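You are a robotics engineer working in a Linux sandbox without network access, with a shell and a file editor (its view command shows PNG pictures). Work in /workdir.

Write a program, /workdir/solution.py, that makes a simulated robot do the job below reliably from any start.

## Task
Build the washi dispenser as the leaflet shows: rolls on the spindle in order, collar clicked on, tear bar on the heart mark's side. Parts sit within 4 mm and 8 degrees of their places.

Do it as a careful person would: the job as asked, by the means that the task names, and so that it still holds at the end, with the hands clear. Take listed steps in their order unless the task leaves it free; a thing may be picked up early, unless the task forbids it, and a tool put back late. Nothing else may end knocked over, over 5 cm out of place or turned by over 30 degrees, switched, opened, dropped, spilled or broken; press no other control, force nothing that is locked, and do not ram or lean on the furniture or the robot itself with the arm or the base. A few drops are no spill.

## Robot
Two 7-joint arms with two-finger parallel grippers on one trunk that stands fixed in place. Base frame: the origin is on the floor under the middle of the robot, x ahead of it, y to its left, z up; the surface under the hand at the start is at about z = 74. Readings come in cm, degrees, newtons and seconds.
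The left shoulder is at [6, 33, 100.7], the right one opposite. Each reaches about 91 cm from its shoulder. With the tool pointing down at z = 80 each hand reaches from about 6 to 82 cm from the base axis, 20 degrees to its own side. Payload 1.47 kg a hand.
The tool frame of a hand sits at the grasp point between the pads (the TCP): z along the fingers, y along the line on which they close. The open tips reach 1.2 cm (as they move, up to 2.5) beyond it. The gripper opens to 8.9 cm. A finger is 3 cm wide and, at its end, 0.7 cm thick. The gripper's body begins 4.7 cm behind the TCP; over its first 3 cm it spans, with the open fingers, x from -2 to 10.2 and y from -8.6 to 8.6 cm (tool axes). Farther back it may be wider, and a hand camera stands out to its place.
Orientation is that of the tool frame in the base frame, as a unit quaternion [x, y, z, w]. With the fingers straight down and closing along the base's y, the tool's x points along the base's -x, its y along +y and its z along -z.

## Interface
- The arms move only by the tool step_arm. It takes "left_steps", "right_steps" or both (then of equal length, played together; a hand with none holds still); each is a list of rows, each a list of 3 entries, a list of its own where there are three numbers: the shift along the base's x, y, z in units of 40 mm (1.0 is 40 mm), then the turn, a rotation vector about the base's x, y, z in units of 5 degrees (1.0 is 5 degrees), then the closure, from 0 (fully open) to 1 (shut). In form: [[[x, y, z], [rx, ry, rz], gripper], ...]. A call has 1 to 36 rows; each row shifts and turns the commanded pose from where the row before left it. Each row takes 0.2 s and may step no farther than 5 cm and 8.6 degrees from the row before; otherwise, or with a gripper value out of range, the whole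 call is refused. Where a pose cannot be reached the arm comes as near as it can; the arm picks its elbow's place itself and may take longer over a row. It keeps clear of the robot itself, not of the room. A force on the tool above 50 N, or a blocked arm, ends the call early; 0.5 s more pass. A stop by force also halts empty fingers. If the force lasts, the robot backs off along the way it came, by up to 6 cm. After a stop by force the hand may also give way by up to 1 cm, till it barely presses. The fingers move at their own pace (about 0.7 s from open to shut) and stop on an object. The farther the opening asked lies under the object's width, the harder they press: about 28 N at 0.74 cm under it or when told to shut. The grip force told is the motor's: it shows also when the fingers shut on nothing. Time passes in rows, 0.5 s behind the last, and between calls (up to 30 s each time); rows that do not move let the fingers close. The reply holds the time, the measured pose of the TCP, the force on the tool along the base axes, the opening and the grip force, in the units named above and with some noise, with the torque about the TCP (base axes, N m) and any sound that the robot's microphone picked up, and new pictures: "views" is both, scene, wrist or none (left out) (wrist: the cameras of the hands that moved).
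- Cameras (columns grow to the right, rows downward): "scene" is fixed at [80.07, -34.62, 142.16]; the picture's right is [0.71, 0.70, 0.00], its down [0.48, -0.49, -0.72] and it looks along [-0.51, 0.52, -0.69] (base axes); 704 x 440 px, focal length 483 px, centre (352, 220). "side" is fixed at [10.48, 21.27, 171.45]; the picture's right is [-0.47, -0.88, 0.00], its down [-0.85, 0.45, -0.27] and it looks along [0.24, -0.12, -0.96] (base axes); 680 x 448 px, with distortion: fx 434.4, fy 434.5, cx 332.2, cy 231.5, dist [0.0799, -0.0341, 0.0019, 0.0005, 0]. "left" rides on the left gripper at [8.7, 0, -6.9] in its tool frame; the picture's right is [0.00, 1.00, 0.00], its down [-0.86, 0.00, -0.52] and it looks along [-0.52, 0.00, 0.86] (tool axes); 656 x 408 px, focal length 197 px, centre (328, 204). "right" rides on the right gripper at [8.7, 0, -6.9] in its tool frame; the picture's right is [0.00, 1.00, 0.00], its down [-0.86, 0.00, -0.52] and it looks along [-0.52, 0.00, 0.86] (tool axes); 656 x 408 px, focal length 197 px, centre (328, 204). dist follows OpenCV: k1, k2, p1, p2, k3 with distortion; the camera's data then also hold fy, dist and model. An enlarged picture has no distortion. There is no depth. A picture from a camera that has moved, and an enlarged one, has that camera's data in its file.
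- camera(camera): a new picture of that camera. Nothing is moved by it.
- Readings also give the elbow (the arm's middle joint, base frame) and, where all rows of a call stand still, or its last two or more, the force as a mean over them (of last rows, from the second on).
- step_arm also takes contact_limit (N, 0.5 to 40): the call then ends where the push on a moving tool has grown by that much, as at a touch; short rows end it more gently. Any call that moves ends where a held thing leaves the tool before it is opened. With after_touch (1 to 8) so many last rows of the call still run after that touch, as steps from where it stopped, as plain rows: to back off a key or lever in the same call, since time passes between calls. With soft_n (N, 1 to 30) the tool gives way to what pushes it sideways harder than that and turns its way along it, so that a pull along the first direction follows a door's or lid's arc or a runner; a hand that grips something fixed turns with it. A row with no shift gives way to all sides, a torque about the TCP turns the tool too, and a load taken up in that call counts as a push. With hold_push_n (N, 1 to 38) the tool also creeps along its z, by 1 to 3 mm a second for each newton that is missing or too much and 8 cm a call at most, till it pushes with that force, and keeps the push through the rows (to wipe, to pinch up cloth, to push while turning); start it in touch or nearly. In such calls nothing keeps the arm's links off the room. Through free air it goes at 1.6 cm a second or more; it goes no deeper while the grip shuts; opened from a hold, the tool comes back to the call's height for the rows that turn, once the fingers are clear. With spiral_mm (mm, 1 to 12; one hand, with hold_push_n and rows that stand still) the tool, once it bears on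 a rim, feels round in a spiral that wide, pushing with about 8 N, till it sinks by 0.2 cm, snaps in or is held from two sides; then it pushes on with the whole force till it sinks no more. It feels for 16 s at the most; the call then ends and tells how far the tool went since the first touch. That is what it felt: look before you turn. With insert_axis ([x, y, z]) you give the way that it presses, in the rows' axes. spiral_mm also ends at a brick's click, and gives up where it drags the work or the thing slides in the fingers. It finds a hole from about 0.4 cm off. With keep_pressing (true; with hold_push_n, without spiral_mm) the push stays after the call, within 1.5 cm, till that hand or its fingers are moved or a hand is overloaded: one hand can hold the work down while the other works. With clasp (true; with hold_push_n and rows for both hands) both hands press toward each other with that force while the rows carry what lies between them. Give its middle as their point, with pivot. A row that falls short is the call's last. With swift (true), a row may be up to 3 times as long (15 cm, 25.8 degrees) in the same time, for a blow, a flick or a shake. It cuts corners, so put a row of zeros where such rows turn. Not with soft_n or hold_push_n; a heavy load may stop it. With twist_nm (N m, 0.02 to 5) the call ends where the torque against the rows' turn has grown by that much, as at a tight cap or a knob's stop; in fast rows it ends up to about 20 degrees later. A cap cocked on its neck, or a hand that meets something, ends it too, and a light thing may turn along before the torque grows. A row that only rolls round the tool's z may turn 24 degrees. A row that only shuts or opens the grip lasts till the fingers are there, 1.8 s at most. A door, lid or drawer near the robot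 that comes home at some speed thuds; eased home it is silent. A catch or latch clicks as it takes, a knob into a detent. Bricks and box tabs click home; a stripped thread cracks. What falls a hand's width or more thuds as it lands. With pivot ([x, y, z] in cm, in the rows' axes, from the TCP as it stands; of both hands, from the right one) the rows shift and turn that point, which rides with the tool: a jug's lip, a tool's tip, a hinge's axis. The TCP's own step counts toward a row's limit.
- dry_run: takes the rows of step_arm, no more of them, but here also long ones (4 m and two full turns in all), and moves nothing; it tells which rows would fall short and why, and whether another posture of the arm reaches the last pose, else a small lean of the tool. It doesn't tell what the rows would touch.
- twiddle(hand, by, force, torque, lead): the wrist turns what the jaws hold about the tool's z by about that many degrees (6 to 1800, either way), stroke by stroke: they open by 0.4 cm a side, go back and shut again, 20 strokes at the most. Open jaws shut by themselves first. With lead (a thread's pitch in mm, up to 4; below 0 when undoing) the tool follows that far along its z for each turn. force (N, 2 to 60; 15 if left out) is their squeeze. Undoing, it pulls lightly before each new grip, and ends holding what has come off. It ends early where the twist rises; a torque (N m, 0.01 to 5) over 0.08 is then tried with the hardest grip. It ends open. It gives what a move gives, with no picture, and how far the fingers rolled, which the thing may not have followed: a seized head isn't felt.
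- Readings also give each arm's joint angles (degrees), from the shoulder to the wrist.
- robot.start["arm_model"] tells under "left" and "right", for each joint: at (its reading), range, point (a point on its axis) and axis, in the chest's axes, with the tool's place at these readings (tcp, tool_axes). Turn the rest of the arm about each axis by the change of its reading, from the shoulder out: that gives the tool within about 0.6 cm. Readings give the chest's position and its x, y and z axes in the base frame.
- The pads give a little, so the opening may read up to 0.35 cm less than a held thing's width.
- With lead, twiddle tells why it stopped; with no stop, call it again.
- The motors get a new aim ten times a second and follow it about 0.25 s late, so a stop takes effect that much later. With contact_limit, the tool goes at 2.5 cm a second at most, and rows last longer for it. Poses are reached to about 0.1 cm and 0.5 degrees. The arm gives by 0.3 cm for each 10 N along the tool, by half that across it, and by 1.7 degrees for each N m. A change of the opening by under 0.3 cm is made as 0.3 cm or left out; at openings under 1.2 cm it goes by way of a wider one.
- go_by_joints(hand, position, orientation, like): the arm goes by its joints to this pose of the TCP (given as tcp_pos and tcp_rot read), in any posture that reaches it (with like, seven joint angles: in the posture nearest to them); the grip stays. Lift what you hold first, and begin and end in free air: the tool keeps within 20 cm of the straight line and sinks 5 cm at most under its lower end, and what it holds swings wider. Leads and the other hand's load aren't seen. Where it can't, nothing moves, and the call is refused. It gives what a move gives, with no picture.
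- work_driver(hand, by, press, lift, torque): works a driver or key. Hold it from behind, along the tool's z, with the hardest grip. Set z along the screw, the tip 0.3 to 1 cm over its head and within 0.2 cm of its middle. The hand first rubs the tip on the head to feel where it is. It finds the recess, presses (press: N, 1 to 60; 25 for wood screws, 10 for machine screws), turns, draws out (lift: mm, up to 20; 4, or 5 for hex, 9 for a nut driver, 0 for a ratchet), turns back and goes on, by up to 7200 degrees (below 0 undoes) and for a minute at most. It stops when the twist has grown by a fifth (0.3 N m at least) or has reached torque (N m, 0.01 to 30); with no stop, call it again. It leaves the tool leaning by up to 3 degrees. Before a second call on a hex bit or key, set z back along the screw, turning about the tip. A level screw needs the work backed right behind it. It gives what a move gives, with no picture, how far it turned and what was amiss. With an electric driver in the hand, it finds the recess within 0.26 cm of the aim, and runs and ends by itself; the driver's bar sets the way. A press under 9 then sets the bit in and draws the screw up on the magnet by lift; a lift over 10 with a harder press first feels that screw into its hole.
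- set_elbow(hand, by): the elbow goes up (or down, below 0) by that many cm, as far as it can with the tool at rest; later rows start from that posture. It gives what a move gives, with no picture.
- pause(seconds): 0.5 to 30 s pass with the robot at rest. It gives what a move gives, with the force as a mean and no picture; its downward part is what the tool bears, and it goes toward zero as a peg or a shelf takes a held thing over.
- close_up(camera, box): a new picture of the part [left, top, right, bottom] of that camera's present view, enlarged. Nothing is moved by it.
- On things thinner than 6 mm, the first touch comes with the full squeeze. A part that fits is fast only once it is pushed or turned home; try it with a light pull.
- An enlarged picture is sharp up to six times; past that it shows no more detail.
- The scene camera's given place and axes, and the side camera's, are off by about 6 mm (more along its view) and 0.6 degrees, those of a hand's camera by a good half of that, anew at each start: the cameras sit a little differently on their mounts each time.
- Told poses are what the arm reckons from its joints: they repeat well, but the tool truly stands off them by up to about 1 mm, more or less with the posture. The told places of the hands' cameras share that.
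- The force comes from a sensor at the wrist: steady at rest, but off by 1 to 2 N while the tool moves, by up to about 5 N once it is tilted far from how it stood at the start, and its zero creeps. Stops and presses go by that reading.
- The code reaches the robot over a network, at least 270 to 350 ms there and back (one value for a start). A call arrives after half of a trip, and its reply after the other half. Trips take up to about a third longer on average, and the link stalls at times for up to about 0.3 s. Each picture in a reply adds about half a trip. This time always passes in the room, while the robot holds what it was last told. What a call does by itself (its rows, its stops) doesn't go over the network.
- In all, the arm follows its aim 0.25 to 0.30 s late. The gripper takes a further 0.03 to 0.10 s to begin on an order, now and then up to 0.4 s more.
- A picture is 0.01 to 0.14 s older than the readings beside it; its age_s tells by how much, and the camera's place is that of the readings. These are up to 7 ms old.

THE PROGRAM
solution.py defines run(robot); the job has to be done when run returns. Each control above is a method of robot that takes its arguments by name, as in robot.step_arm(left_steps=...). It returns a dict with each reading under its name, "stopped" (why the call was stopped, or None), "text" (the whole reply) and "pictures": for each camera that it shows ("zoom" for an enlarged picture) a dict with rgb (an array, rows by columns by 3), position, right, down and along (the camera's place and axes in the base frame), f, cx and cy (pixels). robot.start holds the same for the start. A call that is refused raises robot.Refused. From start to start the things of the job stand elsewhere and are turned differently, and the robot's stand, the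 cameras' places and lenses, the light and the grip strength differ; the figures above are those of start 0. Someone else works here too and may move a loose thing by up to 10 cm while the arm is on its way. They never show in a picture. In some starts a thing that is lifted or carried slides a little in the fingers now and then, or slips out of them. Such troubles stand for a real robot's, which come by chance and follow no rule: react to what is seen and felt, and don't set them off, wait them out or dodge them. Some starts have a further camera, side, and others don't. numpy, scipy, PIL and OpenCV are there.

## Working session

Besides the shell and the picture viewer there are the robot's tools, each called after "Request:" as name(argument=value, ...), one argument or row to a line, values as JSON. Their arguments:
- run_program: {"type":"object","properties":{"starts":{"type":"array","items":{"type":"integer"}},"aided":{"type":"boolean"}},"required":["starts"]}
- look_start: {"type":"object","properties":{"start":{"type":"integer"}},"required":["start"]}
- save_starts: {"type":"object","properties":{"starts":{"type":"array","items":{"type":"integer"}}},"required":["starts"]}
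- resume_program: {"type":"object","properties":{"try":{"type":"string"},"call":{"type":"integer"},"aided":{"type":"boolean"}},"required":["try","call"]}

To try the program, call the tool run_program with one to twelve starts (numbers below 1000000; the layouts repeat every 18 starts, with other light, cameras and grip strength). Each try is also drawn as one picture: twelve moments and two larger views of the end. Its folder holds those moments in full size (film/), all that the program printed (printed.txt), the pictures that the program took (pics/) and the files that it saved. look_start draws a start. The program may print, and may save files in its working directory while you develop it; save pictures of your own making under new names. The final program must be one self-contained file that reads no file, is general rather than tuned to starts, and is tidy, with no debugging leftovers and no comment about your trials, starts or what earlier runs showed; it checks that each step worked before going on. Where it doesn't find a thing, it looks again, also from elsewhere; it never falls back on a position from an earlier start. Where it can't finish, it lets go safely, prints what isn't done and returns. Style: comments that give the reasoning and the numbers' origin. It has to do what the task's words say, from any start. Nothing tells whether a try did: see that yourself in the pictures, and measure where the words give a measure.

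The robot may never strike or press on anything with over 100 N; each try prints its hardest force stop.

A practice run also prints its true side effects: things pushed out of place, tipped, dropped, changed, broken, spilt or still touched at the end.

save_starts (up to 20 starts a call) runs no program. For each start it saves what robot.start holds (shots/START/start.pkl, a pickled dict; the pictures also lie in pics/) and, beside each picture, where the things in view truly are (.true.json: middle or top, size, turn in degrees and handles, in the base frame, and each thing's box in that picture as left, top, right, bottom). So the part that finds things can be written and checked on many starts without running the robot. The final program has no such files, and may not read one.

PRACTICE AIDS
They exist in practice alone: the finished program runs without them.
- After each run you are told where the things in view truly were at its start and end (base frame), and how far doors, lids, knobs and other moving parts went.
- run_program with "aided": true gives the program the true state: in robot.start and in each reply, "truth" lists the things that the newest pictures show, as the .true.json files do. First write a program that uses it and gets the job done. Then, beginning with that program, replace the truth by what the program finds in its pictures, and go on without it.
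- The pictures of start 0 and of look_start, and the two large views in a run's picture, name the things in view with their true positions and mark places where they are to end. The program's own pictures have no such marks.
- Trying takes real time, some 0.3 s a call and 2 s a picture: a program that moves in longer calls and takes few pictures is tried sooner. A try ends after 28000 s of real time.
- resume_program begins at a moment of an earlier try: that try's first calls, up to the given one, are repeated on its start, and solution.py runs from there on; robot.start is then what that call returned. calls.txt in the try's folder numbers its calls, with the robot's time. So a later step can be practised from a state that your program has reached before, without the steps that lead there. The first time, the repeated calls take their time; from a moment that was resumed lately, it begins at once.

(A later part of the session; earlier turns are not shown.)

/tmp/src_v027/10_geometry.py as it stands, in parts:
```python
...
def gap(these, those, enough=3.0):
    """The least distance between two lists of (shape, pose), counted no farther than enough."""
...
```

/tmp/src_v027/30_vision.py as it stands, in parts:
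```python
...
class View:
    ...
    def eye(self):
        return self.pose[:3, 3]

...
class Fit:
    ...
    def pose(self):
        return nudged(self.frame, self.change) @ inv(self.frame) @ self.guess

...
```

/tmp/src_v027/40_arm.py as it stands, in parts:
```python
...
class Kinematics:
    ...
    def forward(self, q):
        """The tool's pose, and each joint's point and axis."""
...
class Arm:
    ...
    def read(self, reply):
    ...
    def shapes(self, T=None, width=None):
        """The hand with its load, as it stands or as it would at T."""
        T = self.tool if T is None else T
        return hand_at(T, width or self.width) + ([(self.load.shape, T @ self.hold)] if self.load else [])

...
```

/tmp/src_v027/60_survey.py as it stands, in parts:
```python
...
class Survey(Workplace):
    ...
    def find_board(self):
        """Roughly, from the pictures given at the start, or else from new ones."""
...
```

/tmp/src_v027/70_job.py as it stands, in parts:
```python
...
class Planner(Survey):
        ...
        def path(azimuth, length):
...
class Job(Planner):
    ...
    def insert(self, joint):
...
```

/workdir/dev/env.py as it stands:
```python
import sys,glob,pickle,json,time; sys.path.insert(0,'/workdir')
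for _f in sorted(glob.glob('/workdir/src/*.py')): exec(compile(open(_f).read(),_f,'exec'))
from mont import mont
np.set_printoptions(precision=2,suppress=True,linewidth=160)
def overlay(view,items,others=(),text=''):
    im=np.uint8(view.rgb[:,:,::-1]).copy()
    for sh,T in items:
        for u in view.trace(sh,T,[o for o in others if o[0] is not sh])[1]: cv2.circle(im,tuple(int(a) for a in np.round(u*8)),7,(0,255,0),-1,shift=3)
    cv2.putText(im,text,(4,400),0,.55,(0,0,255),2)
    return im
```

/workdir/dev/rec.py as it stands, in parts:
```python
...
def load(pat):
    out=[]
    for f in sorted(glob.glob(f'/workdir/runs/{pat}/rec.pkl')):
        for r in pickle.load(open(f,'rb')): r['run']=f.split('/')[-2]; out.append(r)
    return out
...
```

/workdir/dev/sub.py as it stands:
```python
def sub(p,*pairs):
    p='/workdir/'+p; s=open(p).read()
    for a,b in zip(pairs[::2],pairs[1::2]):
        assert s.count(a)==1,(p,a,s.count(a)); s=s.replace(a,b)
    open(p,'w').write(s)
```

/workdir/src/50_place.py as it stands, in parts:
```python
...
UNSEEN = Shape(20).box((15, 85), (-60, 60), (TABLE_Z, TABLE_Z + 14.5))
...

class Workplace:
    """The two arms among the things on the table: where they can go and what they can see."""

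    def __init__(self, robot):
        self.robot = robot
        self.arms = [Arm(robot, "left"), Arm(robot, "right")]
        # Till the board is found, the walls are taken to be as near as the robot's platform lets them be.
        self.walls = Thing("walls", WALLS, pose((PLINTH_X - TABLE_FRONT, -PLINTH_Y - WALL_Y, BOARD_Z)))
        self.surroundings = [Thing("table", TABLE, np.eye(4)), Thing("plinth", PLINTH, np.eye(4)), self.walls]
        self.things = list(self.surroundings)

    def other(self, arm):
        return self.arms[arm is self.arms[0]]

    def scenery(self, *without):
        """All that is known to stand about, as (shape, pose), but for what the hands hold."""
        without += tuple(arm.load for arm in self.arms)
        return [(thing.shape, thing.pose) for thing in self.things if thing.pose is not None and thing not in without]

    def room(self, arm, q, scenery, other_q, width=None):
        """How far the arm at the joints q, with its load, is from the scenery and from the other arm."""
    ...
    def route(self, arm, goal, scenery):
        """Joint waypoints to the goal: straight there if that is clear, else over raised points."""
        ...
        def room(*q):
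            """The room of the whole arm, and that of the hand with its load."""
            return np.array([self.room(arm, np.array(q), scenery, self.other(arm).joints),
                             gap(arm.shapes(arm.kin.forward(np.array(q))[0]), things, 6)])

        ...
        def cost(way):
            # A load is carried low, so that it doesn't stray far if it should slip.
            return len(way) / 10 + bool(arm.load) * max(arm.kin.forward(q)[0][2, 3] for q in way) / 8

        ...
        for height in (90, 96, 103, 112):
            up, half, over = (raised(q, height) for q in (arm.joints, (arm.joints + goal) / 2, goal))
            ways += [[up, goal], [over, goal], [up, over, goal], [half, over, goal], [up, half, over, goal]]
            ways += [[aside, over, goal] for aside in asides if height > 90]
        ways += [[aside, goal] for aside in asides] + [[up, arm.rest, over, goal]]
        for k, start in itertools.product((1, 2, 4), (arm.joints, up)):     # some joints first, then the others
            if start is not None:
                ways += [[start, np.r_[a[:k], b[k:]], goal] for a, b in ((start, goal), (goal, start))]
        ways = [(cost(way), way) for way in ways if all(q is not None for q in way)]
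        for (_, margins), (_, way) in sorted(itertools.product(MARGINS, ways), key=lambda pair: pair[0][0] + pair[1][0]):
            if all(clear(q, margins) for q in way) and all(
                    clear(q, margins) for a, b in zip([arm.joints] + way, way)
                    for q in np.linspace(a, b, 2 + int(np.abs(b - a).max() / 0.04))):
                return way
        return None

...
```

```bash
cd /workdir; cat dev/t375.py; cat dev/t375b.py; ls shots | tr '\n' ' '; cat src/60_survey.py; cat src/40_arm.py
```

```text
exec(open('/workdir/dev/rec.py').read())
st=pickle.load(open(sorted(glob.glob('shots/*/start.pkl'))[0],'rb'))
class Rb: start=st
job=Job(Rb); arm=job.arms[1]
job.set_board(pose((54.2,-3,75)))
R=[r for r in load('025_start375') if r['n'] in (55,65)]
part=R[0]['pose']; 
qa=np.radians([25,57,3,52,18,82,59]); Ta=arm.kin.forward(qa)[0]
Tg=pose((59.42,4.42,78.47),Ta[:3,:3]); hold=inv(Tg)@shifted(part,0.05*Z)
qa=arm.kin.solve(shifted(Tg,6.5*Z),qa,0)[0]; print(np.degrees(qa))
qb=np.radians([16,22,0,135,-16,-48,6])
for s in np.linspace(0,1,16):
    q=qa+s*(qb-qa); T=arm.kin.forward(q)[0]; P=T@hold
    print(f'{s:.2f}',T[:3,3],'lowest',carry(P,SPINDLE.wire)[carry(P,SPINDLE.wire)[:,2].argmin()],'gap stand %.1f board %.1f'%(gap([(SPINDLE,P)]+hand_at(T,3),[(STAND,job.stand.pose)],9),gap([(SPINDLE,P)]+hand_at(T,3),[(BOARD,job.board.pose)],9)))
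exec(open('/workdir/dev/t375.py').read().split('for s in')[0])
job.set_surroundings(); job.leaflet.pose=pose((74,-3,74)); job.base.pose=pose((49.2,-3,77))
arm.joints=qa; arm.tool=arm.kin.forward(qa)[0]; arm.width=3; arm.load=job.spindle; arm.hold=hold; job.arms[0].joints=job.arms[0].rest
goal=np.radians([18,40,0,131,-13,-61,2]); goal=arm.kin.solve(pose((62.62,-9.27,85.74),arm.kin.forward(goal)[0][:3,:3]),goal,0)[0]
t=time.time(); way=job.route(arm,goal,job.scenery()); print(time.time()-t)
for a,b in zip([qa]+way,way):
    print(arm.kin.forward(b)[0][:3,3],[round(float(gap(arm.shapes(arm.kin.forward(q)[0]),job.scenery(),9)),1) for q in np.linspace(a,b,10)])
0 1 10 11 12 13 14 15 16 17 2 3 300 302 308 4 5 6 7 8 9 

# ------------------------------------------------------------------ finding the kit

BASES = Kind(BASE, stances(BASE_H, UPRIGHT, range(0, 180, 4)), [], turns=(np.eye(3), turn(180 * Z)), sure=0.6)

# Where the camera goes to look for parts, on the board: its middle, then round it for what was hidden or strayed.
LOOKOUTS = [(2, -2), (8, 18), (8, -20), (-14, -14), (-14, 16), (22, 0), (0, -36), (0, 36)]


class Survey(Workplace):
    """The workplace with the kit in it."""

    def __init__(self, robot):
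        super().__init__(robot)
        self.board, self.stand, self.leaflet = Thing("board", BOARD), Thing("stand", STAND), Thing("leaflet", LEAFLET)
        self.holders = [Thing("holder", shape) for shape in HOLDERS]
        self.neighbours = [Thing("neighbour", shape) for shape in NEIGHBOURS]
        self.base, self.spindle = Part("base", BASES), Part("spindle", SPINDLES)
        self.rolls = [Part(f"{colour} roll", ROLLS) for colour in ROLL_COLOURS]
        self.collar, self.bar = Part("collar", COLLARS), Part("tear bar", BARS)
        self.cheeks = [Part(f"{which} cheek", CHEEKS) for which in ("first", "second")]
        # The parts that are on their own, those first that are surest to be told from all else.
        self.parts = [self.base, *self.cheeks, self.bar, *self.rolls, self.collar, self.spindle]
        self.built = []         # the joints made
        self.things += [self.board, self.stand, self.leaflet, *self.holders, *self.neighbours, *self.parts]

    def find_board(self):
        """Roughly, from the pictures given at the start, or else from new ones."""
        def views():
            for arm in self.arms[::-1]:
                yield View(self.robot.start["pictures"][arm.side], arm.mount, self.screens(arm))
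            for y in (0, -20, 20):
                arm = self.look_from_above(self.arms, np.array([42, y, BOARD_Z]), range(0, 360, 45), 80, 45)
                if arm:
                    yield View(self.robot.camera(camera=arm.side)["pictures"][arm.side], arm.mount, self.screens(arm))

        for view in views():
            board, base = (best_fit([Fit(shape, T, [1, 1, 0.5, 0.5, 0.5, 4])
                                     for _, T in propose(view, shape, lying, (22, 72, -30, 30), 4, step)], [view])
                           for shape, lying, step in ((BOARD, stances(0, UPRIGHT, range(0, 360, 4)), 1.2),
                                                      (BASE, BASES.stances, 0.7)))
            if board.score > 0.55 and base.score > BASES.sure:
                self.set_board(board.pose)
                self.set_surroundings()
                self.base.pose = level(base.pose, BOARD_Z + BASE_H)
                # The leaflet stands some way behind the board and about square to it.
                leaflet = best_fit([Fit(LEAFLET, board.pose @ pose((x, 0, -1), turn(a * Z)), [2, 4, 0.1, 0.1, 0.1, 4])
                                    for x in (19, 23) for a in (-9, 0, 9)], [view])
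                self.leaflet.pose = (level(leaflet.pose, TABLE_Z) if leaflet.score > 0.5
                                     else self.board.pose @ pose((19, 0, -1)))
                return
        raise Trouble("the kit's board and base are not to be seen")

    def set_board(self, T):
        for thing in [self.board, *self.holders]:
            thing.pose = level(T, BOARD_Z)
        self.stand.pose = self.board.pose @ STAND_ON_BOARD
        for part, holder in zip(self.cheeks + [self.bar], RACK_SLOTS + [BAR_REST]):
            part.places = [self.board.pose @ holder]

    def set_surroundings(self):
        for thing in [self.walls, *self.neighbours]:
            thing.pose = self.board.pose

    def calibrate(self, arm):
        """Find how the camera sits on the hand: only the true mount puts the base in one place from all sides."""
        views, matches = [], []
        for azimuth, elevation in ((0, 75), (75, 60), (150, 70), (-150, 60), (-75, 70)):
            if self.look_from_above([arm], self.base.pose[:3, 3], (azimuth, azimuth - 20, azimuth + 20), elevation, 28):
                view = self.look(arm, carry(self.base.pose, BASE.wire), 1.3)
                fit = Fit(BASE, self.base.pose, [0.8, 0.8, 0.6, 0.7, 0.7, 1.5]).settle([view])
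                if fit.score > BASES.sure:
                    views.append(view)
                    matches += fit.matches
        if len(views) < 3:
            raise Trouble(f"the {arm.side} camera saw too little of the base")
        # The doubts: the base lies level on the board; told poses are good to 0.4 mm and mounts to 5 mm.
        fit = Fit(BASE, self.base.pose, [1, 1, 0.1, 0.1, 0.1, 3])
        fit.matches = matches
        arm.mount = arm.mount @ adjust([fit], views, [0.04] * 3 + [0.05] * 3, 0.5)
        self.base.pose = level(fit.pose, BOARD_Z + BASE_H)

    def measure_board(self):
        """Again, with calibrated cameras: where it was, and as far round as it may have been moved."""
        arm = self.look_from_above(self.arms, carry(self.board.pose, (*LOOKOUTS[0], 0)), range(0, 360, 45), 85, 42)
        if arm is None:
            return
        view = self.look(arm, carry(self.board.pose, block((4, 0, 0), (24, 30, 0))))
        (x, y, _), lying = self.board.pose[:3, 3], stances(0, UPRIGHT, heading(self.board.pose[:3, 0]) + span(-30, 30, 2))
        guesses = [T for _, T in propose(view, BOARD, lying, (x - 12, x + 12, y - 12, y + 12), 3, 0.8)]
        board = best_fit([Fit(BOARD, T, [0.6, 0.6, 0.3, 0.3, 0.3, 1]) for T in [self.board.pose] + guesses], [view],
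                         self.screens_of(self.stand, *self.holders))
        if board.score > 0.5:
            self.set_board(board.pose)
        leaflet = Fit(LEAFLET, self.leaflet.pose, [0.8, 0.8, 0.1, 0.1, 0.1, 1.5]).settle([view])
        if leaflet.score > 0.5:
            self.leaflet.pose = level(leaflet.pose, TABLE_Z)

    def follow_board(self):
        """The board is loose too. If it has been moved, what lies on it has gone along."""
        before = self.board.pose
        self.measure_board()
        distance, turning = apart(before, self.board.pose)
        if distance > 0.5 or turning > 1:
            for part in set(self.parts) - {arm.load for arm in self.arms}:
                part.pose, part.last = (None if T is None else self.board.pose @ inv(before) @ T
                                        for T in (part.pose, part.last))

    def find_heart(self):
        """Turn the base's frame so that the heart, a red mark amid one long side, is on its -x side."""
        base, field = self.base, np.array([(-5.2, y, z) for y in span(-2, 2, 0.1) for z in span(-1.7, -0.3, 0.1)])
        if base.pose is None:
            self.search([base])
        for elevation in (50, 50, 65, 65):
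            azimuths = heading(-base.pose[:3, 0]) + np.array([0, -25, 25, -45, 45])
            arm = self.look_from_above(self.arms, carry(base.pose, field.mean(0)), azimuths, elevation, 28)
            if arm:
                T = self.recognise(arm, base, base.pose)[0]
                if T is None:
                    base.lose()
                    raise Trouble("the base is no longer where it was")
                base.pose, side = T, carry(T, field)
                view = self.look(arm, side, 3)
                colours = view.colours(side[view.shows(side, self.screens_of(base))]) + 1
                redness = np.log(colours[:, 0] / colours[:, 1])
                if len(colours) and (redness > np.median(redness) + 0.3).sum() > 15:
                    return
            base.pose = base.pose @ BASES.turns[1]
        raise Trouble("the heart mark is not to be seen")

    def screens_of(self, *parts):
        """The things that can hide these parts. What they rest on, and room that is only kept free, can't."""
        return self.scenery(*parts, self.board, *self.surroundings, *self.neighbours)

    def examine(self, arm, part, guess, shift=0.4, tilt=4):
        """Take a close look where the part may be; returns its fit and the view."""
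        view = self.look(arm, carry(guess, part.shape.wire), 1.5)
        guesses = [guess]
        if part.kind in (ROLLS, COLLARS):
            # A disc's face looks much the same when it is tipped as far the other way from the line of sight.
            sight = unit(view.eye - guess[:3, 3])
            face = 0.7 * np.sign(guess[:3, 2] @ sight) * guess[:3, 2]
            flip = swing(face, 2 * (face @ sight) * sight - face)
            guesses.append(pose(guess[:3, 3] + face - flip @ face, flip @ guess[:3, :3]))
            tilt *= 2
        elif part.kind is SPINDLES:
            guesses.append(guess @ pose(R=turn(180 * X)))       # most of its outline also fits end for end
        return best_fit([part.kind.fit(part.shape, T, shift, tilt) for T in guesses], [view], self.screens_of(part)), view

    def grounded(self, part, T, eye):
        """One picture tells depth poorly, so slide the part along the line of sight till it rests on something."""
        ray = unit(T[:3, 3] - eye)
        holders = {CHEEKS: RACK_SLOTS, BARS: [BAR_REST]}.get(part.kind, [])
        for holder in holders + [STAND_ON_BOARD @ ON_STAND] * (part is self.spindle):
            holder = part.kind.nearest(T, self.board.pose @ holder)
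            slid = shifted(T, ray * (holder[2, 3] - T[2, 3]) / ray[2])
            if apart(T, holder)[0] < 2 and apart(slid, holder)[0] < 1 and apart(slid, holder)[1] < 9:
                return slid
        floors = [(TABLE, np.eye(4)), (BOARD, self.board.pose)]
        for thing in (self.base, self.stand, *self.holders):
            if thing is not part and thing.pose is not None:
                below = np.r_[carry(inv(thing.pose), T[:3, 3])[:2], thing.shape.wire[:, 2].min() + 0.5]
                floors += [(thing.shape, thing.pose)] * int(thing.shape.distance(below[None])[0] < 0)
        for step in span(-1, 1.6, 0.02):
            points = carry(shifted(T, step * ray), part.shape.wire)
            if min(shape.distance(carry(inv(F), points)).min() for shape, F in floors) < 0:
                return shifted(T, step * ray) if step > -1 else T
        return T

    def recognise(self, arm, part, guess, rivals=()):
        """The pose of a part of this kind at the guess or at a rival one, or None if none shows; and the view."""
        def worth(fit):
            # A shape that is mostly hidden fits any straight edge.
            shown = fit.count / len(view.trace(fit.shape, fit.pose)[0])
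            return fit.score * min(1, 2 * shown) * min(1, view.tinted(fit.shape, fit.pose, screens) / 0.7)

        (fit, view), screens = self.examine(arm, part, guess), self.screens_of(part)
        if 0.15 < worth(fit) < part.kind.sure + 0.1 and part is not self.base:
            # What has fallen may lean on something.
            leanings = [pose(guess[:3, 3], turn(28 * turn(a * Z) @ X) @ guess[:3, :3]) for a in range(0, 360, 60)]
            rivals = [*rivals, *leanings]
        fit = max([fit] + [part.kind.fit(part.shape, T, 0.7, 8).settle([view], screens) for T in rivals], key=worth)
        if worth(fit) < part.kind.sure:
            return None, view
        T = level(fit.pose, BOARD_Z + BASE_H) if part is self.base else self.grounded(part, fit.pose, view.eye)
        return T if self.plausible(part, T) else None, view

    def plausible(self, part, T):
        """Nothing floats, what shows on the leaflet is a drawing, and what shows in a twin's place is that twin."""
        twins = [twin.pose for twin in self.parts if twin.kind is part.kind and twin is not part]
        twins += [joint.pose for joint in self.built if joint.part.kind is part.kind and joint.host.pose is not None]
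        found = [(part.shape, T)]
        return (gap(found, self.scenery(part, self.leaflet)) < 1.2 and gap(found, [(LEAFLET, self.leaflet.pose)]) > -0.8
                and all(twin is None or apart(T, twin)[0] > 0.8 for twin in twins))

    def roll_at(self, view, T):
        """Which roll this is, if any: the colour of its face beside that of its white core, so the light cancels out."""
        face = np.sign(T[:3, 2] @ (view.eye - T[:3, 3])) * ROLL_H / 2
        core, tape = (carry(T, radius * ring(1, 0, 0.1)[:, :3] + face * Z) for radius in (1.625, 1.9))
        seen = view.shows(core) & view.shows(tape)
        if not seen.any():
            return None
        colour = np.median(view.colours(tape[seen]) / (view.colours(core[seen]) + 1), axis=0)
        off = np.log(np.array([*ROLL_COLOURS.values(), (1, 1, 1)]) / (colour + 0.01))
        # A sheen changes the brightness far more than the hue.
        return [*self.rolls, None][np.linalg.norm(np.c_[np.diff(off), 0.3 * off[:, 1]], axis=1).argmin()]

    def identify(self, arm, part, guess, refuted=()):
        """If a missing part of this kind is at the guess, note where, and return it. Of like shapes, colour decides."""
        if part is self.base:
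            guess = BASES.nearest(part.last, guess)
        T, view = self.recognise(arm, part, guess)
        if T is None:
            return None
        if part.kind is ROLLS:
            part = self.roll_at(view, T)
        elif part.kind is LOADEDS and end_brightness(view, T, -3.2) < end_brightness(view, T, 3):
            T = T @ pose(R=turn(180 * X))       # the pink roll is next to the flange, the black one to the collar
        if part not in self.missing() or any(kind is part.kind and apart(T, there)[0] < 0.8 for kind, there in refuted):
< truncated lines 243-271 >
        if len(eyes) > 1:
            part.pose = None

    def missing(self):
        return [part for part in self.parts if part.pose is None]

    def proposals(self, kind, tiles):
        """Where parts of this kind may lie, best first; a tile is a view and the spot that it shows."""
        known, found = self.screens_of(), []
        for view, (x, y, _) in tiles:
            for score, T in propose(view, kind.shape, kind.stances, (x - 12, x + 12, y - 16, y + 16), 8, known=known):
                # What would be inside a known thing can only lie on top of it, and that is rare.
                for lift, odds in ((0, 1), (2.4, 0.7)):
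                    guess = shifted(T, lift * unit(view.eye - T[:3, 3]))
                    if all(gap([(kind.shape, guess)], [thing]) > -0.45 for thing in known):
                        found.append((score * odds * (0.4 + 0.6 * view.tinted(kind.shape, guess, known)), guess))
                        break
        return distinct(found, 2)

    def scan(self, arm, centre, refuted):
        """From one lookout, try the likely places and then the likely shapes; returns the parts found in new places."""
        fresh, tiles = [], []
        for part in self.missing():
            for guess in [part.last] + part.places:
                if part.pose is None and guess is not None:
                    found = self.identify(arm, part, guess, refuted)
                    if found and (apart(found.pose, guess)[0] > 1 or apart(found.pose, guess)[1] > 12):
                        fresh.append(found)
        for kind in dict.fromkeys(part.kind for part in self.missing()):
            if not tiles:
                spots = [centre + (x, y, 0) for x in (-12, 12) for y in (-16, 16)]
                tiles = [(self.look(arm, block(spot, (14, 18, 0))), spot) for spot in spots]
            misses = 0
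            for score, guess in self.proposals(kind, tiles):
                sought = [part for part in self.missing() if part.kind is kind]
                if not sought or misses > 4 or score < 0.1:
                    break
                found = self.identify(arm, sought[0], guess, refuted)
                fresh += [found] if found else []
                misses += not found
        return fresh

    def search(self, wanted):
        """Look for the parts whose places aren't known, from more lookouts till the wanted ones are found."""
        refuted = []
        for lookout in LOOKOUTS:
            centre = carry(self.board.pose, (*lookout, 0))
            for _ in range(3):      # a false find may have kept the true one from being tried
                arm = self.look_from_above(self.arms, centre, range(0, 360, 45), 85, 42)
                if not arm:
                    break
                eye, fresh = carry(arm.tool, CAMERA_AT), {part: part.pose for part in self.scan(arm, centre, refuted)}
                for part in fresh:
                    self.verify(part, eye)
                false = [(part.kind, T) for part, T in fresh.items() if part.pose is None]
                refuted += false
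                if not false:
                    break
            if not set(wanted) & set(self.missing()):
                return
        raise Trouble("not found: " + ", ".join(part.name for part in self.missing()))

    def survey(self):
        self.find_board()
        for arm in self.arms:
            self.calibrate(arm)
        self.measure_board()
        self.set_surroundings()
        self.search([])


def end_brightness(view, T, station):
    """How bright the roll at this station of the loaded spindle is, on the side that faces the camera."""
    toward = unit(carry(inv(T), view.eye) * (1, 1, 0))
    points = [turn(a * Z) @ toward * ROLL_R + (station + z) * Z for a in range(-40, 41, 5) for z in (-0.3, 0, 0.3)]
    return np.median(view.colours(carry(T, points)))


# ------------------------------------------------------------------ the arms

class Trouble(Exception):
    """A step went wrong in a way that another try, after a new look, may mend."""


DOWN = np.diag([-1.0, 1.0, -1.0])      # fingers straight down, the camera on the robot's side
OPEN = 8.9                             # the gripper's full opening
CAMERA_AT = np.array([8.7, 0, -6.9])   # in the tool frame


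def tip(width):
    """How far the fingertips reach beyond the TCP: they ride on 5.5 cm links (measured by touch)."""
    return np.sqrt(5.5 ** 2 - (width / 2 - 0.85) ** 2) - 2.98


@functools.lru_cache(None)
def fingers(width):
    """Pads with rounded corners, their backs and the linkage, as pictures of the hand show them."""
    shape, end, y = Shape(0.12), tip(width), width / 2
    pad = [(s * x, end - z) for s in (-1, 1) for x, z in ((1.2, 0), (1.5, 0.3), (1.5, 4))]
    linkage = [(y + 0.1, end - 4), (y + 1.4, end - 3.7), (5.3 + 0.42 * width, -3.8 - 0.33 * width),
               (4.9, -9), (min(y + 0.1, 3.3), -4.8)]
    for side in (-1, 1):
        shape.prism(pad, *sorted((side * y, side * (y + 0.7))), (0, 2, 1))
        shape.box((-0.9, 0.9), (side * y, side * (y + 1.35)), (end - 4.3, end - 0.8))
        shape.prism([(side * a, b) for a, b in linkage], -1.4, 1.4, (1, 2, 0))
    return shape


PALM = (Shape(0.3).prism([(-2.2, -4.7), (2.2, -4.7), (3.8, -15), (-3.8, -15)], -5, 5, (0, 2, 1))
        .box((-5.5, -3), (-2, 2), (-12, -7.7)).box((-4.5, 4.5), (-5.3, 5.3), (-22, -15)))
CAMERA = (Shape(0.3).prism([(7.3, -7.5), (9.4, -6.1), (10.9, -8.5), (8.6, -9.9)], -1.5, 1.5, (0, 2, 1))
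          .prism([(2, -8.6), (8.6, -8.3), (8.6, -10), (2, -13.5)], -3.2, 3.2, (0, 2, 1)))    # with room for its mount
LINK_R = 6.5    # no link of the arm is thicker


def hand_at(T, width):
    return [(fingers(round(float(np.clip(width, 0, OPEN)), 1)), T), (PALM, T), (CAMERA, T)]


class Kinematics:
    """The arm's joints after robot.start["arm_model"]; angles in radians in here."""

    def __init__(self, model, chest):
        self.zero = np.radians(model["at"])
        self.low, self.high = np.radians(model["range"]).T
        self.points = carry(chest, model["point"])
        self.axes = unit(np.array(model["axis"]) @ chest[:3, :3].T)
        self.tool = chest @ pose(model["tcp"], Rotation.from_matrix(np.transpose(model["tool_axes"])).as_matrix())

    def forward(self, q):
        """The tool's pose, and each joint's point and axis."""
        R, t, points, axes = np.eye(3), np.zeros(3), [], []
        for point, axis, own in zip(self.points, self.axes,
                                    Rotation.from_rotvec(self.axes * (q - self.zero)[:, None]).as_matrix()):
            points.append(R @ point + t)
            axes.append(R @ axis)
            R = R @ own
            t = points[-1] - R @ point
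        return pose(t, R) @ self.tool, np.array(points), np.array(axes)

    def links(self, q):
        """Points along the upper arm, the forearm and the wrist, and in the housings beside elbow and wrist."""
        _, points, axes = self.forward(q)
        ends = points[[1, 3, 5, 6]]
        return (np.vstack([np.linspace(a, b, n) for a, b, n in zip(ends, ends[1:], (5, 8, 3))]),
                np.array([points[k] + side * out * axes[k] for k, out in ((3, 6), (5, 3)) for side in (-1, 1)]))

    def solve(self, T, q, tidy):
        """Joints near q for the pose T, and how nimble the arm is there; tidy keeps the elbow upright."""
        for _ in range(40):
            now, points, axes = self.forward(q)
            # A radian counts as 20 cm, about the hand's length.
            error = np.r_[T[:3, 3] - now[:3, 3], 20 * np.radians(rotvec(T[:3, :3] @ now[:3, :3].T))]
            J = np.vstack([np.cross(axes, now[:3, 3] - points).T, 20 * axes.T])
            back = J.T @ np.linalg.inv(J @ J.T + 0.3 * np.eye(6))
            spare = np.linalg.svd(J)[2][-1]
            step = back @ error - tidy * spare * (spare @ (q * [0, 0, 0.9, 0, 0.1, 0, 0]))
            q = q + step * min(1, 0.5 / max(np.abs(step).max(), 1e-9))
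            if np.abs(step).max() < 0.003:
                break
        if tidy:
            q = (q + np.pi) % (2 * np.pi) - np.pi
        margin = np.minimum(q - self.low, self.high - q).min()
        if np.linalg.norm(error) > 0.15 or margin < np.radians(9 if tidy else 4):
            return None, 0
        return q, np.linalg.svd(J)[1][-1]

    def posture(self, T, also=()):
        """Joints for T from which straight moves to the other poses are easy, and that posture's cost."""
        wrist = T[:3, 3] - 20 * T[:3, 2] - self.points[0]
        if np.linalg.norm(wrist) > 74:      # beyond the stretched arm
            return None, np.inf
        for twist in (0, 80, -80):
            seed = np.radians([heading(wrist) * self.axes[0, 2], 0, 0, 110, twist, 60, 0])
            q, nimble = self.solve(T, seed, 1)
            for other in also:
                if q is not None:
                    there, nimble_there = self.solve(other, q, 0)
                    nimble = min(nimble, nimble_there if there is not None and np.abs(there - q).max() < 0.8 else 0)
            if q is not None and nimble > 3 and abs(q[2]) < 1 and abs(q[4]) < 2.3:
                return q, 8 / nimble + 0.3 * abs(q[4]) + 0.2 * max(0, abs(q[6]) - 2)
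        return None, np.inf


class Arm:
    """One arm: its readings, what it holds, and the moves that the job is made of."""

    def __init__(self, robot, side):
        self.robot, self.side = robot, side
        start = robot.start
        self.kin = Kinematics(start["arm_model"][side], pose(start["chest position"], np.transpose(start["chest axes"])))
        self.mount = np.eye(4)                  # the camera's true pose in its told one
        self.load = self.hold = None            # the held part, and its pose in the tool frame
        self.closure = 0.0
        self.read(start)
        self.aim = self.tool
        picture = start["pictures"][side]
        self.lens = picture["f"], np.array([picture["cx"], picture["cy"]]), np.array(picture["rgb"].shape[1::-1])
        self.camera = inv(self.tool) @ View(picture, self.mount).told
        # At rest the hand hangs high, right before its shoulder: clear of the other one and of the wall.
        self.rest = self.kin.posture(pose(self.kin.points[0] + (26, 0, 9), turn(180 * Z) @ DOWN))[0]

    def read(self, reply):
        self.reply = reply
        self.tool = pose(reply[self.side + "_tcp_pos"], Rotation.from_quat(reply[self.side + "_tcp_rot"]).as_matrix())
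        self.joints = np.radians(reply[self.side + "_joint angles"])
        self.width = reply[self.side + "_gripper_width"]
        if self.load:
            self.load.pose = self.tool @ self.hold
            if not self.grips(self.load_width):
                part, self.load, self.aim = self.load, None, self.tool
                part.lose()
                raise Trouble(f"the {part.name} has left the fingers")

    def grips(self, width):
        """Whether the fingers press on something this wide. Their pads give by up to 0.35 cm."""
        return self.reply[self.side + "_gripper_force"] > 1 and max(width - 0.45, width / 2) < self.width < width + 0.25

    def heard(self, sound):
        return sound in str(self.reply.get("heard"))

    def take(self, part, hold):
        self.load, self.hold, self.load_width = part, hold, self.width
        part.pose = self.tool @ hold

    def shapes(self, T=None, width=None):
        """The hand with its load, as it stands or as it would at T."""
        T = self.tool if T is None else T
        return hand_at(T, width or self.width) + ([(self.load.shape, T @ self.hold)] if self.load else [])

    def rows(self, rows, **options):
        self.read(self.robot.step_arm(**{self.side + "_steps": rows}, **options))
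        if self.reply["stopped"]:
            self.aim = self.tool
        return not self.reply["stopped"]

    def still(self, count):
        return [[[0, 0, 0], [0, 0, 0], self.closure]] * count

    def line(self, T, pace=1.5, **options):
        """Go straight to T at pace cm a row; tells whether the move ran to its end."""
        shift, twist = T[:3, 3] - self.aim[:3, 3], rotvec(T[:3, :3] @ self.aim[:3, :3].T)
        count = int(max(np.linalg.norm(shift) / pace, np.linalg.norm(twist) / 4)) + 1
        rows = [[(shift / count / 4).tolist(), (twist / count / 5).tolist(), self.closure]] * count
        self.aim = T
        return all(self.rows(rows[k:k + 36], **options) for k in range(0, count, 36))

    def move(self, T, pace=1.5, **options):
        """A straight move that has to arrive."""
        arrived = self.line(T, pace, **options)
        distance, off = apart(self.tool, T)
        if not arrived or distance > 0.5 or off > 3:
            self.aim = self.tool
            raise Trouble(f"the {self.side} hand was stopped {distance:.1f} cm short")

    def swing_to(self, q, splits=2):
        """Go by the joints; a move that the robot refuses is tried in halves, and at last as a straight one."""
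        T = self.kin.forward(q)[0]
        try:
            reply = self.robot.go_by_joints(hand=self.side, position=T[:3, 3].tolist(), like=np.degrees(q).tolist(),
                                            orientation=Rotation.from_matrix(T[:3, :3]).as_quat().tolist())
        except self.robot.Refused:
            if not splits:
                return self.move(T, 1)
            self.swing_to((self.joints + q) / 2, splits - 1)
            return self.swing_to(q, splits - 1)
        self.read(reply)
        self.aim = self.tool
        if apart(self.tool, T)[0] > 1:
            raise Trouble(f"the {self.side} arm was stopped on its way")

    def ask(self, width):
        """Set the opening for the next rows."""
        self.closure = float(np.clip(1 - width / OPEN, 0, 1))

    def open_to(self, width):
        """Open or close, and wait till the fingers stand."""
        self.ask(width)
        for _ in range(4):
            before = self.width
            self.rows(self.still(2))
            if abs(self.width - before) < 0.06:
                break

    def vantage(self, target, azimuth, elevation, distance, aim):
        """The tool's pose that shows the target aim degrees above the picture's middle, clear of the fingers."""
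        eye = target + distance * turn(azimuth * Z) @ turn(-elevation * Y) @ X
        tilt = 90 - elevation + aim - angle(self.camera[:3, 2], Z)
        R = turn((azimuth + 180) * Z) @ turn(-tilt * Y) @ DOWN
        return pose(eye - R @ self.camera[:3, 3], R)

    def frame_round(self, points):
        """The box of the camera's picture that holds the points; it is sharp up to six times enlarged."""
        f, centre, size = self.lens
        q = carry(inv(self.tool @ self.camera @ self.mount), points)
        pixels = (f * q[:, :2] / np.maximum(q[:, 2:], 1) + centre).clip(0, size)
        share = np.clip((np.ptp(pixels, axis=0) / size).max(), 1 / 6, 1)
        corner = ((pixels.min(0) + pixels.max(0) - share * size) / 2).clip(0, size * (1 - share))
        return [int(round(v)) for v in np.r_[corner, corner + share * size]]
```

Request:
save_starts(
  starts=[408],
)

```text
shots/408: start.pkl, pics/000_scene.true.json, pics/000_right.true.json, pics/000_left.true.json, pics/000_side.true.json
```

```bash
cd /workdir; cat dev/rec.py; cat > dev/t408.py <<'E'
exec(open('/workdir/dev/rec.py').read())
st=pickle.load(open('shots/408/start.pkl','rb'))
class Rb: start=st
job=Job(Rb); arm=job.arms[1]
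job.find_board()
print(job.board.pose[:3,3], job.walls.pose[:3,3])
print(np.degrees(arm.joints), arm.tool[:3,3], np.degrees(arm.rest))
sc=job.scenery()+[(UNSEEN,np.eye(4))]
names=[t.name for t in job.things if t.pose is not None]+['unseen']
for s in np.linspace(0,1,12):
    q=arm.joints+s*(arm.rest-arm.joints)
    rs=[job.room(arm,q,[x],job.arms[0].rest) for x in sc]
    print(round(s,2), np.abs(q-arm.joints).max().round(2), names[int(np.argmin(rs))], round(min(rs),2), gap(arm.shapes(arm.kin.forward(q)[0]), job.scenery(), 6), arm.kin.forward(q)[0][:3,3], arm.kin.forward(q)[1][3])
E
python3 dev/t408.py
```

```text
exec(open('/workdir/dev/env.py').read())
def load(pat):
    out=[]
    for f in sorted(glob.glob(f'/workdir/runs/{pat}/rec.pkl')):
        for r in pickle.load(open(f,'rb')): r['run']=f.split('/')[-2]; out.append(r)
    return out
def mkview(v):
    p=dict(v['pic']); p['rgb']=cv2.imdecode(p['rgb'],1) if p['rgb'].ndim<3 else p['rgb']
    o='left' if v['side']=='right' else 'right'
    return View(p,v['mount'],hand_at(*v['tools'][v['side']])[:2]+hand_at(*v['tools'][o]))
def zooms(run):
    calls=[int(l.split()[0]) for l in open(f'/workdir/runs/{run}/calls.txt') if 'close_up' in l]
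    return dict(zip(calls,sorted(glob.glob(f'/workdir/runs/{run}/pics/*_zoom.png'),key=lambda f:int(f.split('/')[-1].split('_')[0]))))
[38.8  11.97 75.  ] [38.8  11.97 75.  ]
[  79.9   -6.5  -34.7  103.2   -3.7   82.3 -134.1] [ 39.07  -2.35 108.66] [ -0.02 -42.01  -0.01 130.93  -0.01  91.07   0.  ]
0.0 0.0 table 3.0 6 [ 39.08  -2.36 108.61] [  9.14 -32.56 130.31]
0.09 0.21 walls 2.66 6 [ 39.87  -5.89 108.87] [  8.49 -34.33 130.34]
0.18 0.43 walls 0.82 6 [ 40.27  -9.35 109.19] [  7.44 -35.91 130.3 ]
0.27 0.64 walls -0.74 6 [ 40.32 -12.69 109.53] [  6.03 -37.24 130.17]
0.36 0.85 walls -1.95 6 [ 40.04 -15.89 109.86] [  4.31 -38.23 129.96]
0.45 1.06 walls -2.75 6 [ 39.47 -18.93 110.15] [  2.36 -38.84 129.67]
0.55 1.28 walls -3.11 6 [ 38.64 -21.79 110.37] [  0.24 -39.02 129.28]
0.64 1.49 walls -2.99 6 [ 37.6  -24.44 110.49] [ -1.95 -38.74 128.81]
0.73 1.7 walls -2.38 6 [ 36.38 -26.89 110.5 ] [ -4.13 -37.99 128.24]
0.82 1.91 walls -1.26 6 [ 35.02 -29.12 110.37] [ -6.2  -36.77 127.59]
0.91 2.13 walls 0.34 6 [ 33.56 -31.15 110.11] [ -8.08 -35.09 126.84]
1.0 2.34 walls 2.4 5.974326212101836 [ 32.02 -33.   109.71] [ -9.68 -33.   126.  ]
```

View /workdir/shots/408/pics/000_scene.png

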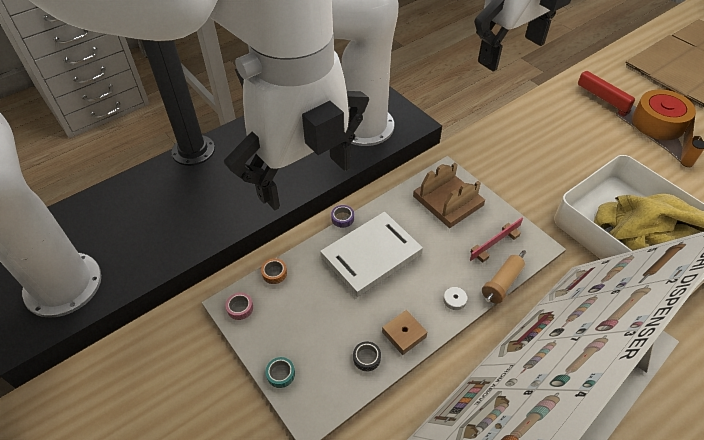

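```bash
cd /workdir; python3 - <<'E'
import pickle,glob,numpy as np
for s in sorted(int(p.split('/')[1]) for p in glob.glob('shots/*/start.pkl')):
    st=pickle.load(open(f'shots/{s}/start.pkl','rb'))
    print(s,s%18,np.round(st['right_tcp_pos']),np.round(st['right_joint angles']),np.round(st['left_tcp_pos']),np.round(st['left_joint angles']))
E
grep -n "WALL" src/*.py; head -5 runs/0*_start{300,318,336,354,372}/log.txt 2>/dev/null | cut -c1-200
```

```text
0 0 [ 46.  -3. 109.] [  24.    5.   13.   91.   -1.   84. -142.] [ 50.  38. 103.] [  85.  -40.  -69.  112.  -38.   86. -155.]
1 1 [ 44. -16. 106.] [  86.  -23.  -51.  115.  -18.   80. -140.] [ 42.  20. 107.] [  38.  -20.  -15.  120.   -5.   79. -155.]
2 2 [ 43. -17. 107.] [  84.  -25.  -49.  114.  -19.   83. -140.] [ 57.  33. 102.] [ 111.  -47.  -82.   99.  -47.   90. -147.]
3 3 [ 39. -24. 107.] [  76.  -41.  -43.  124.  -26.   88. -139.] [ 38.  10. 108.] [  51.  -17.  -13.  116.   -4.   80. -141.]
4 4 [ 35. -17. 109.] [  63.  -31.  -25.  122.  -13.   87. -138.] [ 42.  20. 102.] [  38.  -20.  -16.  127.   -6.   72. -155.]
5 5 [ 36. -16. 109.] [  64.  -29.  -25.  120.  -12.   87. -138.] [ 42.  20. 105.] [  38.  -20.  -16.  123.   -5.   77. -155.]
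6 6 [ 41. -21. 102.] [  79.  -33.  -48.  127.  -25.   78. -138.] [ 44.  15. 106.] [  40.  -13.  -13.  115.   -3.   77. -152.]
7 7 [ 41. -34. 106.] [-65. -40.  46. 124.  28.  87. 151.] [ 46.   5. 100.] [  27.    2.    8.  110.   -0.   68. -145.]
8 8 [ 46.  -8. 103.] [  28.   -2.    4.  108.    0.   74. -147.] [ 52.  36. 100.] [  89.  -33.  -77.  113.  -33.   77. -157.]
9 9 [ 39.  -5. 107.] [  36.   -9.    4.  111.    1.   79. -140.] [ 40.  23. 106.] [  82.  -42.  -47.  124.  -30.   88. -135.]
10 10 [ 41. -21. 104.] [  79.  -35.  -47.  125.  -25.   81. -138.] [ 45.  10. 103.] [  28.   -5.    2.  112.    0.   73. -150.]
11 11 [ 39.  -6. 104.] [  36.  -10.    4.  116.    1.   75. -141.] [ 37.  28. 109.] [  66.  -44.  -36.  125.  -25.   93. -143.]
12 12 [ 46.  -7. 105.] [  28.   -1.    5.  106.    0.   76. -147.] [ 39.  34. 109.] [  75.  -55.  -45.  121.  -36.  101. -143.]
13 13 [ 46. -37. 103.] [-72. -30.  54. 122.  25.  78. 153.] [ 39.   7. 106.] [  40.  -12.   -1.  114.   -0.   78. -141.]
14 14 [ 46.  -3. 108.] [  27.    5.   11.   92.   -1.   83. -142.] [ 43.  49. 108.] [-75. -21.  42. 113.  14.  84. 144.]
15 15 [ 44. -27. 102.] [  90.  -48.  -58.  123.  -39.   88. -135.] [ 43.  17. 103.] [  40.  -15.  -14.  121.   -4.   74. -153.]
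16 16 [ 43. -18. 105.] [  84.  -28.  -50.  120.  -21.   80. -139.] [48. 23. 99.] [  93.  -27.  -68.  120.  -27.   73. -145.]
17 17 [ 43. -17. 107.] [  82.  -25.  -48.  115.  -18.   82. -140.] [ 38.  26. 110.] [  73.  -42.  -39.  120.  -25.   94. -141.]
300 12 [ 46.  -7. 100.] [  28.    0.    6.  112.    0.   68. -147.] [ 42.  31. 107.] [  79.  -46.  -50.  120.  -34.   93. -142.]
302 14 [ 46.  -1. 107.] [  26.    8.   14.   91.   -2.   81. -140.] [ 37.  43. 110.] [-52. -32.  24. 121.  13.  89. 149.]
308 2 [ 43. -18. 103.] [  82.  -26.  -50.  123.  -20.   76. -140.] [ 48.  21. 100.] [  34.   -8.  -18.  120.   -3.   68. -162.]
408 12 [ 39.  -2. 109.] [  80.   -6.  -35.  103.   -4.   82. -134.] [ 37.  34. 109.] [  45.  -41.  -31.  125.  -20.   91. -160.]
src/20_parts.py:84:TABLE_FRONT, WALL_Y = -20, -60
src/20_parts.py:85:WALLS = Shape(20).box((-90, 80), (-80, WALL_Y), (-1, 120)).box((58, 80), (-80, 120), (-1, 120))
src/50_place.py:44:        self.walls = Thing("walls", WALLS, pose((PLINTH_X - TABLE_FRONT, -PLINTH_Y - WALL_Y, BOARD_Z)))
==> runs/018_start300/log.txt <==
[0s #0] STEP survey
[9s #1]   swing right [ 57.77  -6.8  104.81] [  24.   21.    4.   76.   -1.   83. -152.] dq 1.1
[13s #2]   swing right [ 28.02 -33.06 109.74] [ -0. -50.   0. 135.   0.  95.  -0.] dq 0.3
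[17s #3]   swing left [32.92 12.41 96.91] [ 37. -26.   0. 142.  -0.  63.  18.] dq 0.3
[20s #5]   swing left [36.35 15.16 96.62] [ 22. -20.   0. 138.  15.  67.  71.] dq 0.5

==> runs/021_start318/log.txt <==
[0s #0] STEP survey
[7s #1]   swing right [ 48.44 -31.89 105.54] [   1.  -11.    0.  114.    0.   77. -141.] dq 1.0
[10s #2]   swing right [ 32.   -33.04 109.72] [ -0. -42.   0. 131.   0.  91.  -0.] dq 0.3
[15s #3]   swing left [32.67 12.49 96.92] [ 35. -27.   2. 143.   1.  63.  17.] dq 2.6
[18s #5]   swing left [36.19 15.28 96.56] [ 20. -21.   2. 138.  16.  67.  70.] dq 2.9
```

```bash
cd /workdir; cat dev/sub.py | head -20; python3 - <<'E'
import sys; sys.path.insert(0,'dev')
from sub import sub
sub('src/50_place.py',
"""        ways = [(cost(way), way) for way in ways if all(q is not None for q in way)]
""",
"""        ways = [(cost(way), way) for way in ways if all(q is not None for q in way)]
        for k, shares in enumerate(DETOURS):
            start = up if k % 2 and up is not None else arm.joints
            way = [start, start + shares * (goal - start), goal]
            ways.append((cost(way) + 2, way))
""",
"""

class Workplace:""",
"""
# Where no plain way is clear: how far along each joint is at a stop on the way, drawn by lot.
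DETOURS = np.random.default_rng(0).uniform(-0.5, 1.5, (60, 7)).clip(0, 1)


class Workplace:""")
E
cat dev/env.py; cat > dev/t408b.py <<'E'
exec(open('/workdir/dev/rec.py').read())
import sys
from multiprocessing import Pool
def one(s):
    st=pickle.load(open(f'shots/{s}/start.pkl','rb'))
    class Rb: start=st
    job=Job(Rb)
    try: job.find_board()
    except Exception as e: return f'{s} board {e!r}'
    out=f'{s} {s%18} board {job.board.pose[:2,3].round()}'
    for arm in job.arms[::-1]:
        t=time.time()
        way=job.route(arm,arm.rest,job.scenery()+[(UNSEEN,np.eye(4))])
        if way is None: out+=f' | {arm.side} NONE'; continue
        m=min(job.room(arm,q,job.scenery(),job.other(arm).joints) for a,b in zip([arm.joints]+way,way) for q in np.linspace(a,b,20))
        out+=f' | {arm.side} n{len(way)} room {m:.1f} {time.time()-t:.1f}s'
        arm.joints=arm.rest; arm.tool=arm.kin.forward(arm.rest)[0]
    return out
S=[int(a) for a in sys.argv[1:]] or sorted(int(p.split('/')[1]) for p in glob.glob('shots/*/start.pkl'))
with Pool(6) as p:
    for r in p.imap(one,S): print(r,flush=True)
E
nproc; OMP_NUM_THREADS=1 python3 dev/t408b.py
```

```text
def sub(p,*pairs):
    p='/workdir/'+p; s=open(p).read()
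    for a,b in zip(pairs[::2],pairs[1::2]):
        assert s.count(a)==1,(p,a,s.count(a)); s=s.replace(a,b)
    open(p,'w').write(s)
import sys,glob,pickle,json,time; sys.path.insert(0,'/workdir')
for _f in sorted(glob.glob('/workdir/src/*.py')): exec(compile(open(_f).read(),_f,'exec'))
from mont import mont
np.set_printoptions(precision=2,suppress=True,linewidth=160)
def overlay(view,items,others=(),text=''):
    im=np.uint8(view.rgb[:,:,::-1]).copy()
    for sh,T in items:
        for u in view.trace(sh,T,[o for o in others if o[0] is not sh])[1]: cv2.circle(im,tuple(int(a) for a in np.round(u*8)),7,(0,255,0),-1,shift=3)
    cv2.putText(im,text,(4,400),0,.55,(0,0,255),2)
    return im
2
0 0 board [39. 12.] | right n3 room 2.0 6.6s | left n1 room 3.0 0.7s
1 1 board [55.  2.] | right n1 room 2.5 0.6s | left n1 room 3.0 0.7s
2 2 board [50. -3.] | right n1 room 3.0 0.6s | left n1 room 3.0 0.7s
3 3 board [54. -3.] | right n1 room 2.6 0.6s | left n1 room 3.0 0.6s
4 4 board [39.  2.] | right n1 room 3.0 0.7s | left n1 room 3.0 0.7s
5 5 board [39.  2.] | right n1 room 3.0 0.7s | left n1 room 3.0 0.7s
6 6 board [43. -3.] | right n1 room 3.0 0.6s | left n1 room 3.0 0.6s
7 7 board [40. -3.] | right n1 room 0.5 0.6s | left n1 room 3.0 0.6s
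8 8 board [39.  7.] | right n1 room 3.0 0.6s | left n1 room 3.0 0.6s
9 9 board [49.  7.] | right n1 room 3.0 0.6s | left n1 room 3.0 0.6s
10 10 board [39. -3.] | right n1 room 3.0 0.6s | left n1 room 3.0 0.7s
11 11 board [39. 12.] | right n3 room 2.6 5.6s | left n1 room 3.0 0.7s
12 12 board [39. 12.] | right n2 room 2.2 2.4s | left n1 room 3.0 0.7s
13 13 board [39. -9.] | right n1 room 3.0 0.8s | left n1 room 3.0 0.7s
14 14 board [40. 12.] | right n3 room 2.3 9.2s | left n1 room 3.0 0.7s
15 15 board [54. -3.] | right n2 room 0.0 0.9s | left n1 room 3.0 0.7s
16 16 board [44.  2.] | right n2 room 2.2 1.0s | left n1 room 3.0 0.8s
17 17 board [49.  7.] | right n2 room -0.7 1.1s | left n1 room 3.0 0.6s
300 12 board [39. 12.] | right n3 room 2.4 3.6s | left n1 room 3.0 0.2s
302 14 board [39. 12.] | right n3 room 2.2 3.0s | left n1 room 3.0 0.2s
308 2 board [49. -3.] | right n1 room 3.0 0.6s | left n1 room 3.0 0.5s
408 12 board [39. 12.] | right n3 room 2.2 2.8s | left n1 room 3.0 0.4s
```

Request:
save_starts(
  starts=[1002,1020,1038,1056,1074,1092,1110,1128,1146,1164,1003,1021,1039,1004,1022,1040,997,1015,1033,1051],
)

```text
shots/1002: start.pkl, pics/000_scene.true.json, pics/000_right.true.json, pics/000_left.true.json, pics/000_side.true.json
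shots/1020: start.pkl, pics/000_scene.true.json, pics/000_right.true.json, pics/000_left.true.json, pics/000_side.true.json
shots/1038: start.pkl, pics/000_scene.true.json, pics/000_right.true.json, pics/000_left.true.json, pics/000_side.true.json
shots/1056: start.pkl, pics/000_scene.true.json, pics/000_right.true.json, pics/000_left.true.json, pics/000_side.true.json
shots/1074: start.pkl, pics/000_scene.true.json, pics/000_right.true.json, pics/000_left.true.json, pics/000_side.true.json
shots/1092: start.pkl, pics/000_scene.true.json, pics/000_right.true.json, pics/000_left.true.json, pics/000_side.true.json
shots/1110: start.pkl, pics/000_scene.true.json, pics/000_right.true.json, pics/000_left.true.json, pics/000_side.true.json
shots/1128: start.pkl, pics/000_scene.true.json, pics/000_right.true.json, pics/000_left.true.json, pics/000_side.true.json
shots/1146: start.pkl, pics/000_scene.true.json, pics/000_right.true.json, pics/000_left.true.json, pics/000_side.true.json
shots/1164: start.pkl, pics/000_scene.true.json, pics/000_right.true.json, pics/000_left.true.json, pics/000_side.true.json
shots/1003: start.pkl, pics/000_scene.true.json, pics/000_right.true.json, pics/000_left.true.json, pics/000_side.true.json
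shots/1021: start.pkl, pics/000_scene.true.json, pics/000_right.true.json, pics/000_left.true.json, pics/000_side.true.json
shots/1039: start.pkl, pics/000_scene.true.json, pics/000_right.true.json, pics/000_left.true.json, pics/000_side.true.json
shots/1004: start.pkl, pics/000_scene.true.json, pics/000_right.true.json, pics/000_left.true.json, pics/000_side.true.json
shots/1022: start.pkl, pics/000_scene.true.json, pics/000_right.true.json, pics/000_left.true.json, pics/000_side.true.json
shots/1040: start.pkl, pics/000_scene.true.json, pics/000_right.true.json, pics/000_left.true.json, pics/000_side.true.json
shots/997: start.pkl, pics/000_scene.true.json, pics/000_right.true.json, pics/000_left.true.json, pics/000_side.true.json
shots/1015: start.pkl, pics/000_scene.true.json, pics/000_right.true.json, pics/000_left.true.json, pics/000_side.true.json
shots/1033: start.pkl, pics/000_scene.true.json, pics/000_right.true.json, pics/000_left.true.json, pics/000_side.true.json
shots/1051: start.pkl, pics/000_scene.true.json, pics/000_right.true.json, pics/000_left.true.json, pics/000_side.true.json
```

```bash
cd /workdir; OMP_NUM_THREADS=1 python3 dev/t408b.py 1002 1020 1038 1056 1074 1092 1110 1128 1146 1164 1003 1021 1039 1004 1022 1040 997 1015 1033 1051
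```

```text
1002 12 board [40. 12.] | right n3 room 2.1 3.8s | left n1 room 3.0 0.7s
1020 12 board [39. 12.] | right n1 room 2.3 0.8s | left n1 room 3.0 0.8s
1038 12 board [39. 12.] | right n3 room 3.0 6.2s | left n1 room 3.0 0.7s
1056 12 board [40. 12.] | right n3 room 3.0 4.8s | left n1 room 3.0 0.7s
1074 12 board [39. 12.] | right n2 room 2.0 2.4s | left n1 room 3.0 0.6s
1092 12 board [39. 12.] | right n2 room 2.2 2.3s | left n1 room 3.0 0.7s
1110 12 board [39. 12.] | right n3 room 2.3 5.7s | left n1 room 3.0 0.7s
1128 12 board [39. 12.] | right n3 room 2.4 3.1s | left n1 room 3.0 0.6s
1146 12 board [39. 12.] | right n3 room 2.3 4.9s | left n1 room 3.0 0.8s
1164 12 board [39. 12.] | right n3 room 1.0 8.8s | left n1 room 3.0 0.7s
1003 13 board [39. -8.] | right n1 room 3.0 0.6s | left n1 room 3.0 0.6s
1021 13 board [40. -8.] | right n1 room 3.0 0.7s | left n1 room 3.0 0.8s
1039 board AttributeError("type object 'Rb' has no attribute 'Refused'")
1004 14 board [40. 12.] | right n3 room 2.5 8.6s | left n1 room 3.0 0.8s
1022 14 board [39. 12.] | right n2 room 2.0 2.1s | left n1 room 3.0 0.6s
1040 14 board [40. 12.] | right n3 room 2.1 8.0s | left n1 room 3.0 0.8s
997 board AttributeError("type object 'Rb' has no attribute 'Refused'")
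1015 7 board [39. -3.] | right n1 room -0.0 0.7s | left n1 room 3.0 0.7s
1033 7 board [39. -3.] | right n1 room 2.2 0.2s | left n1 room 3.0 0.2s
1051 7 board [39. -3.] | right n1 room 3.0 0.2s | left n1 room 3.0 0.2s
```

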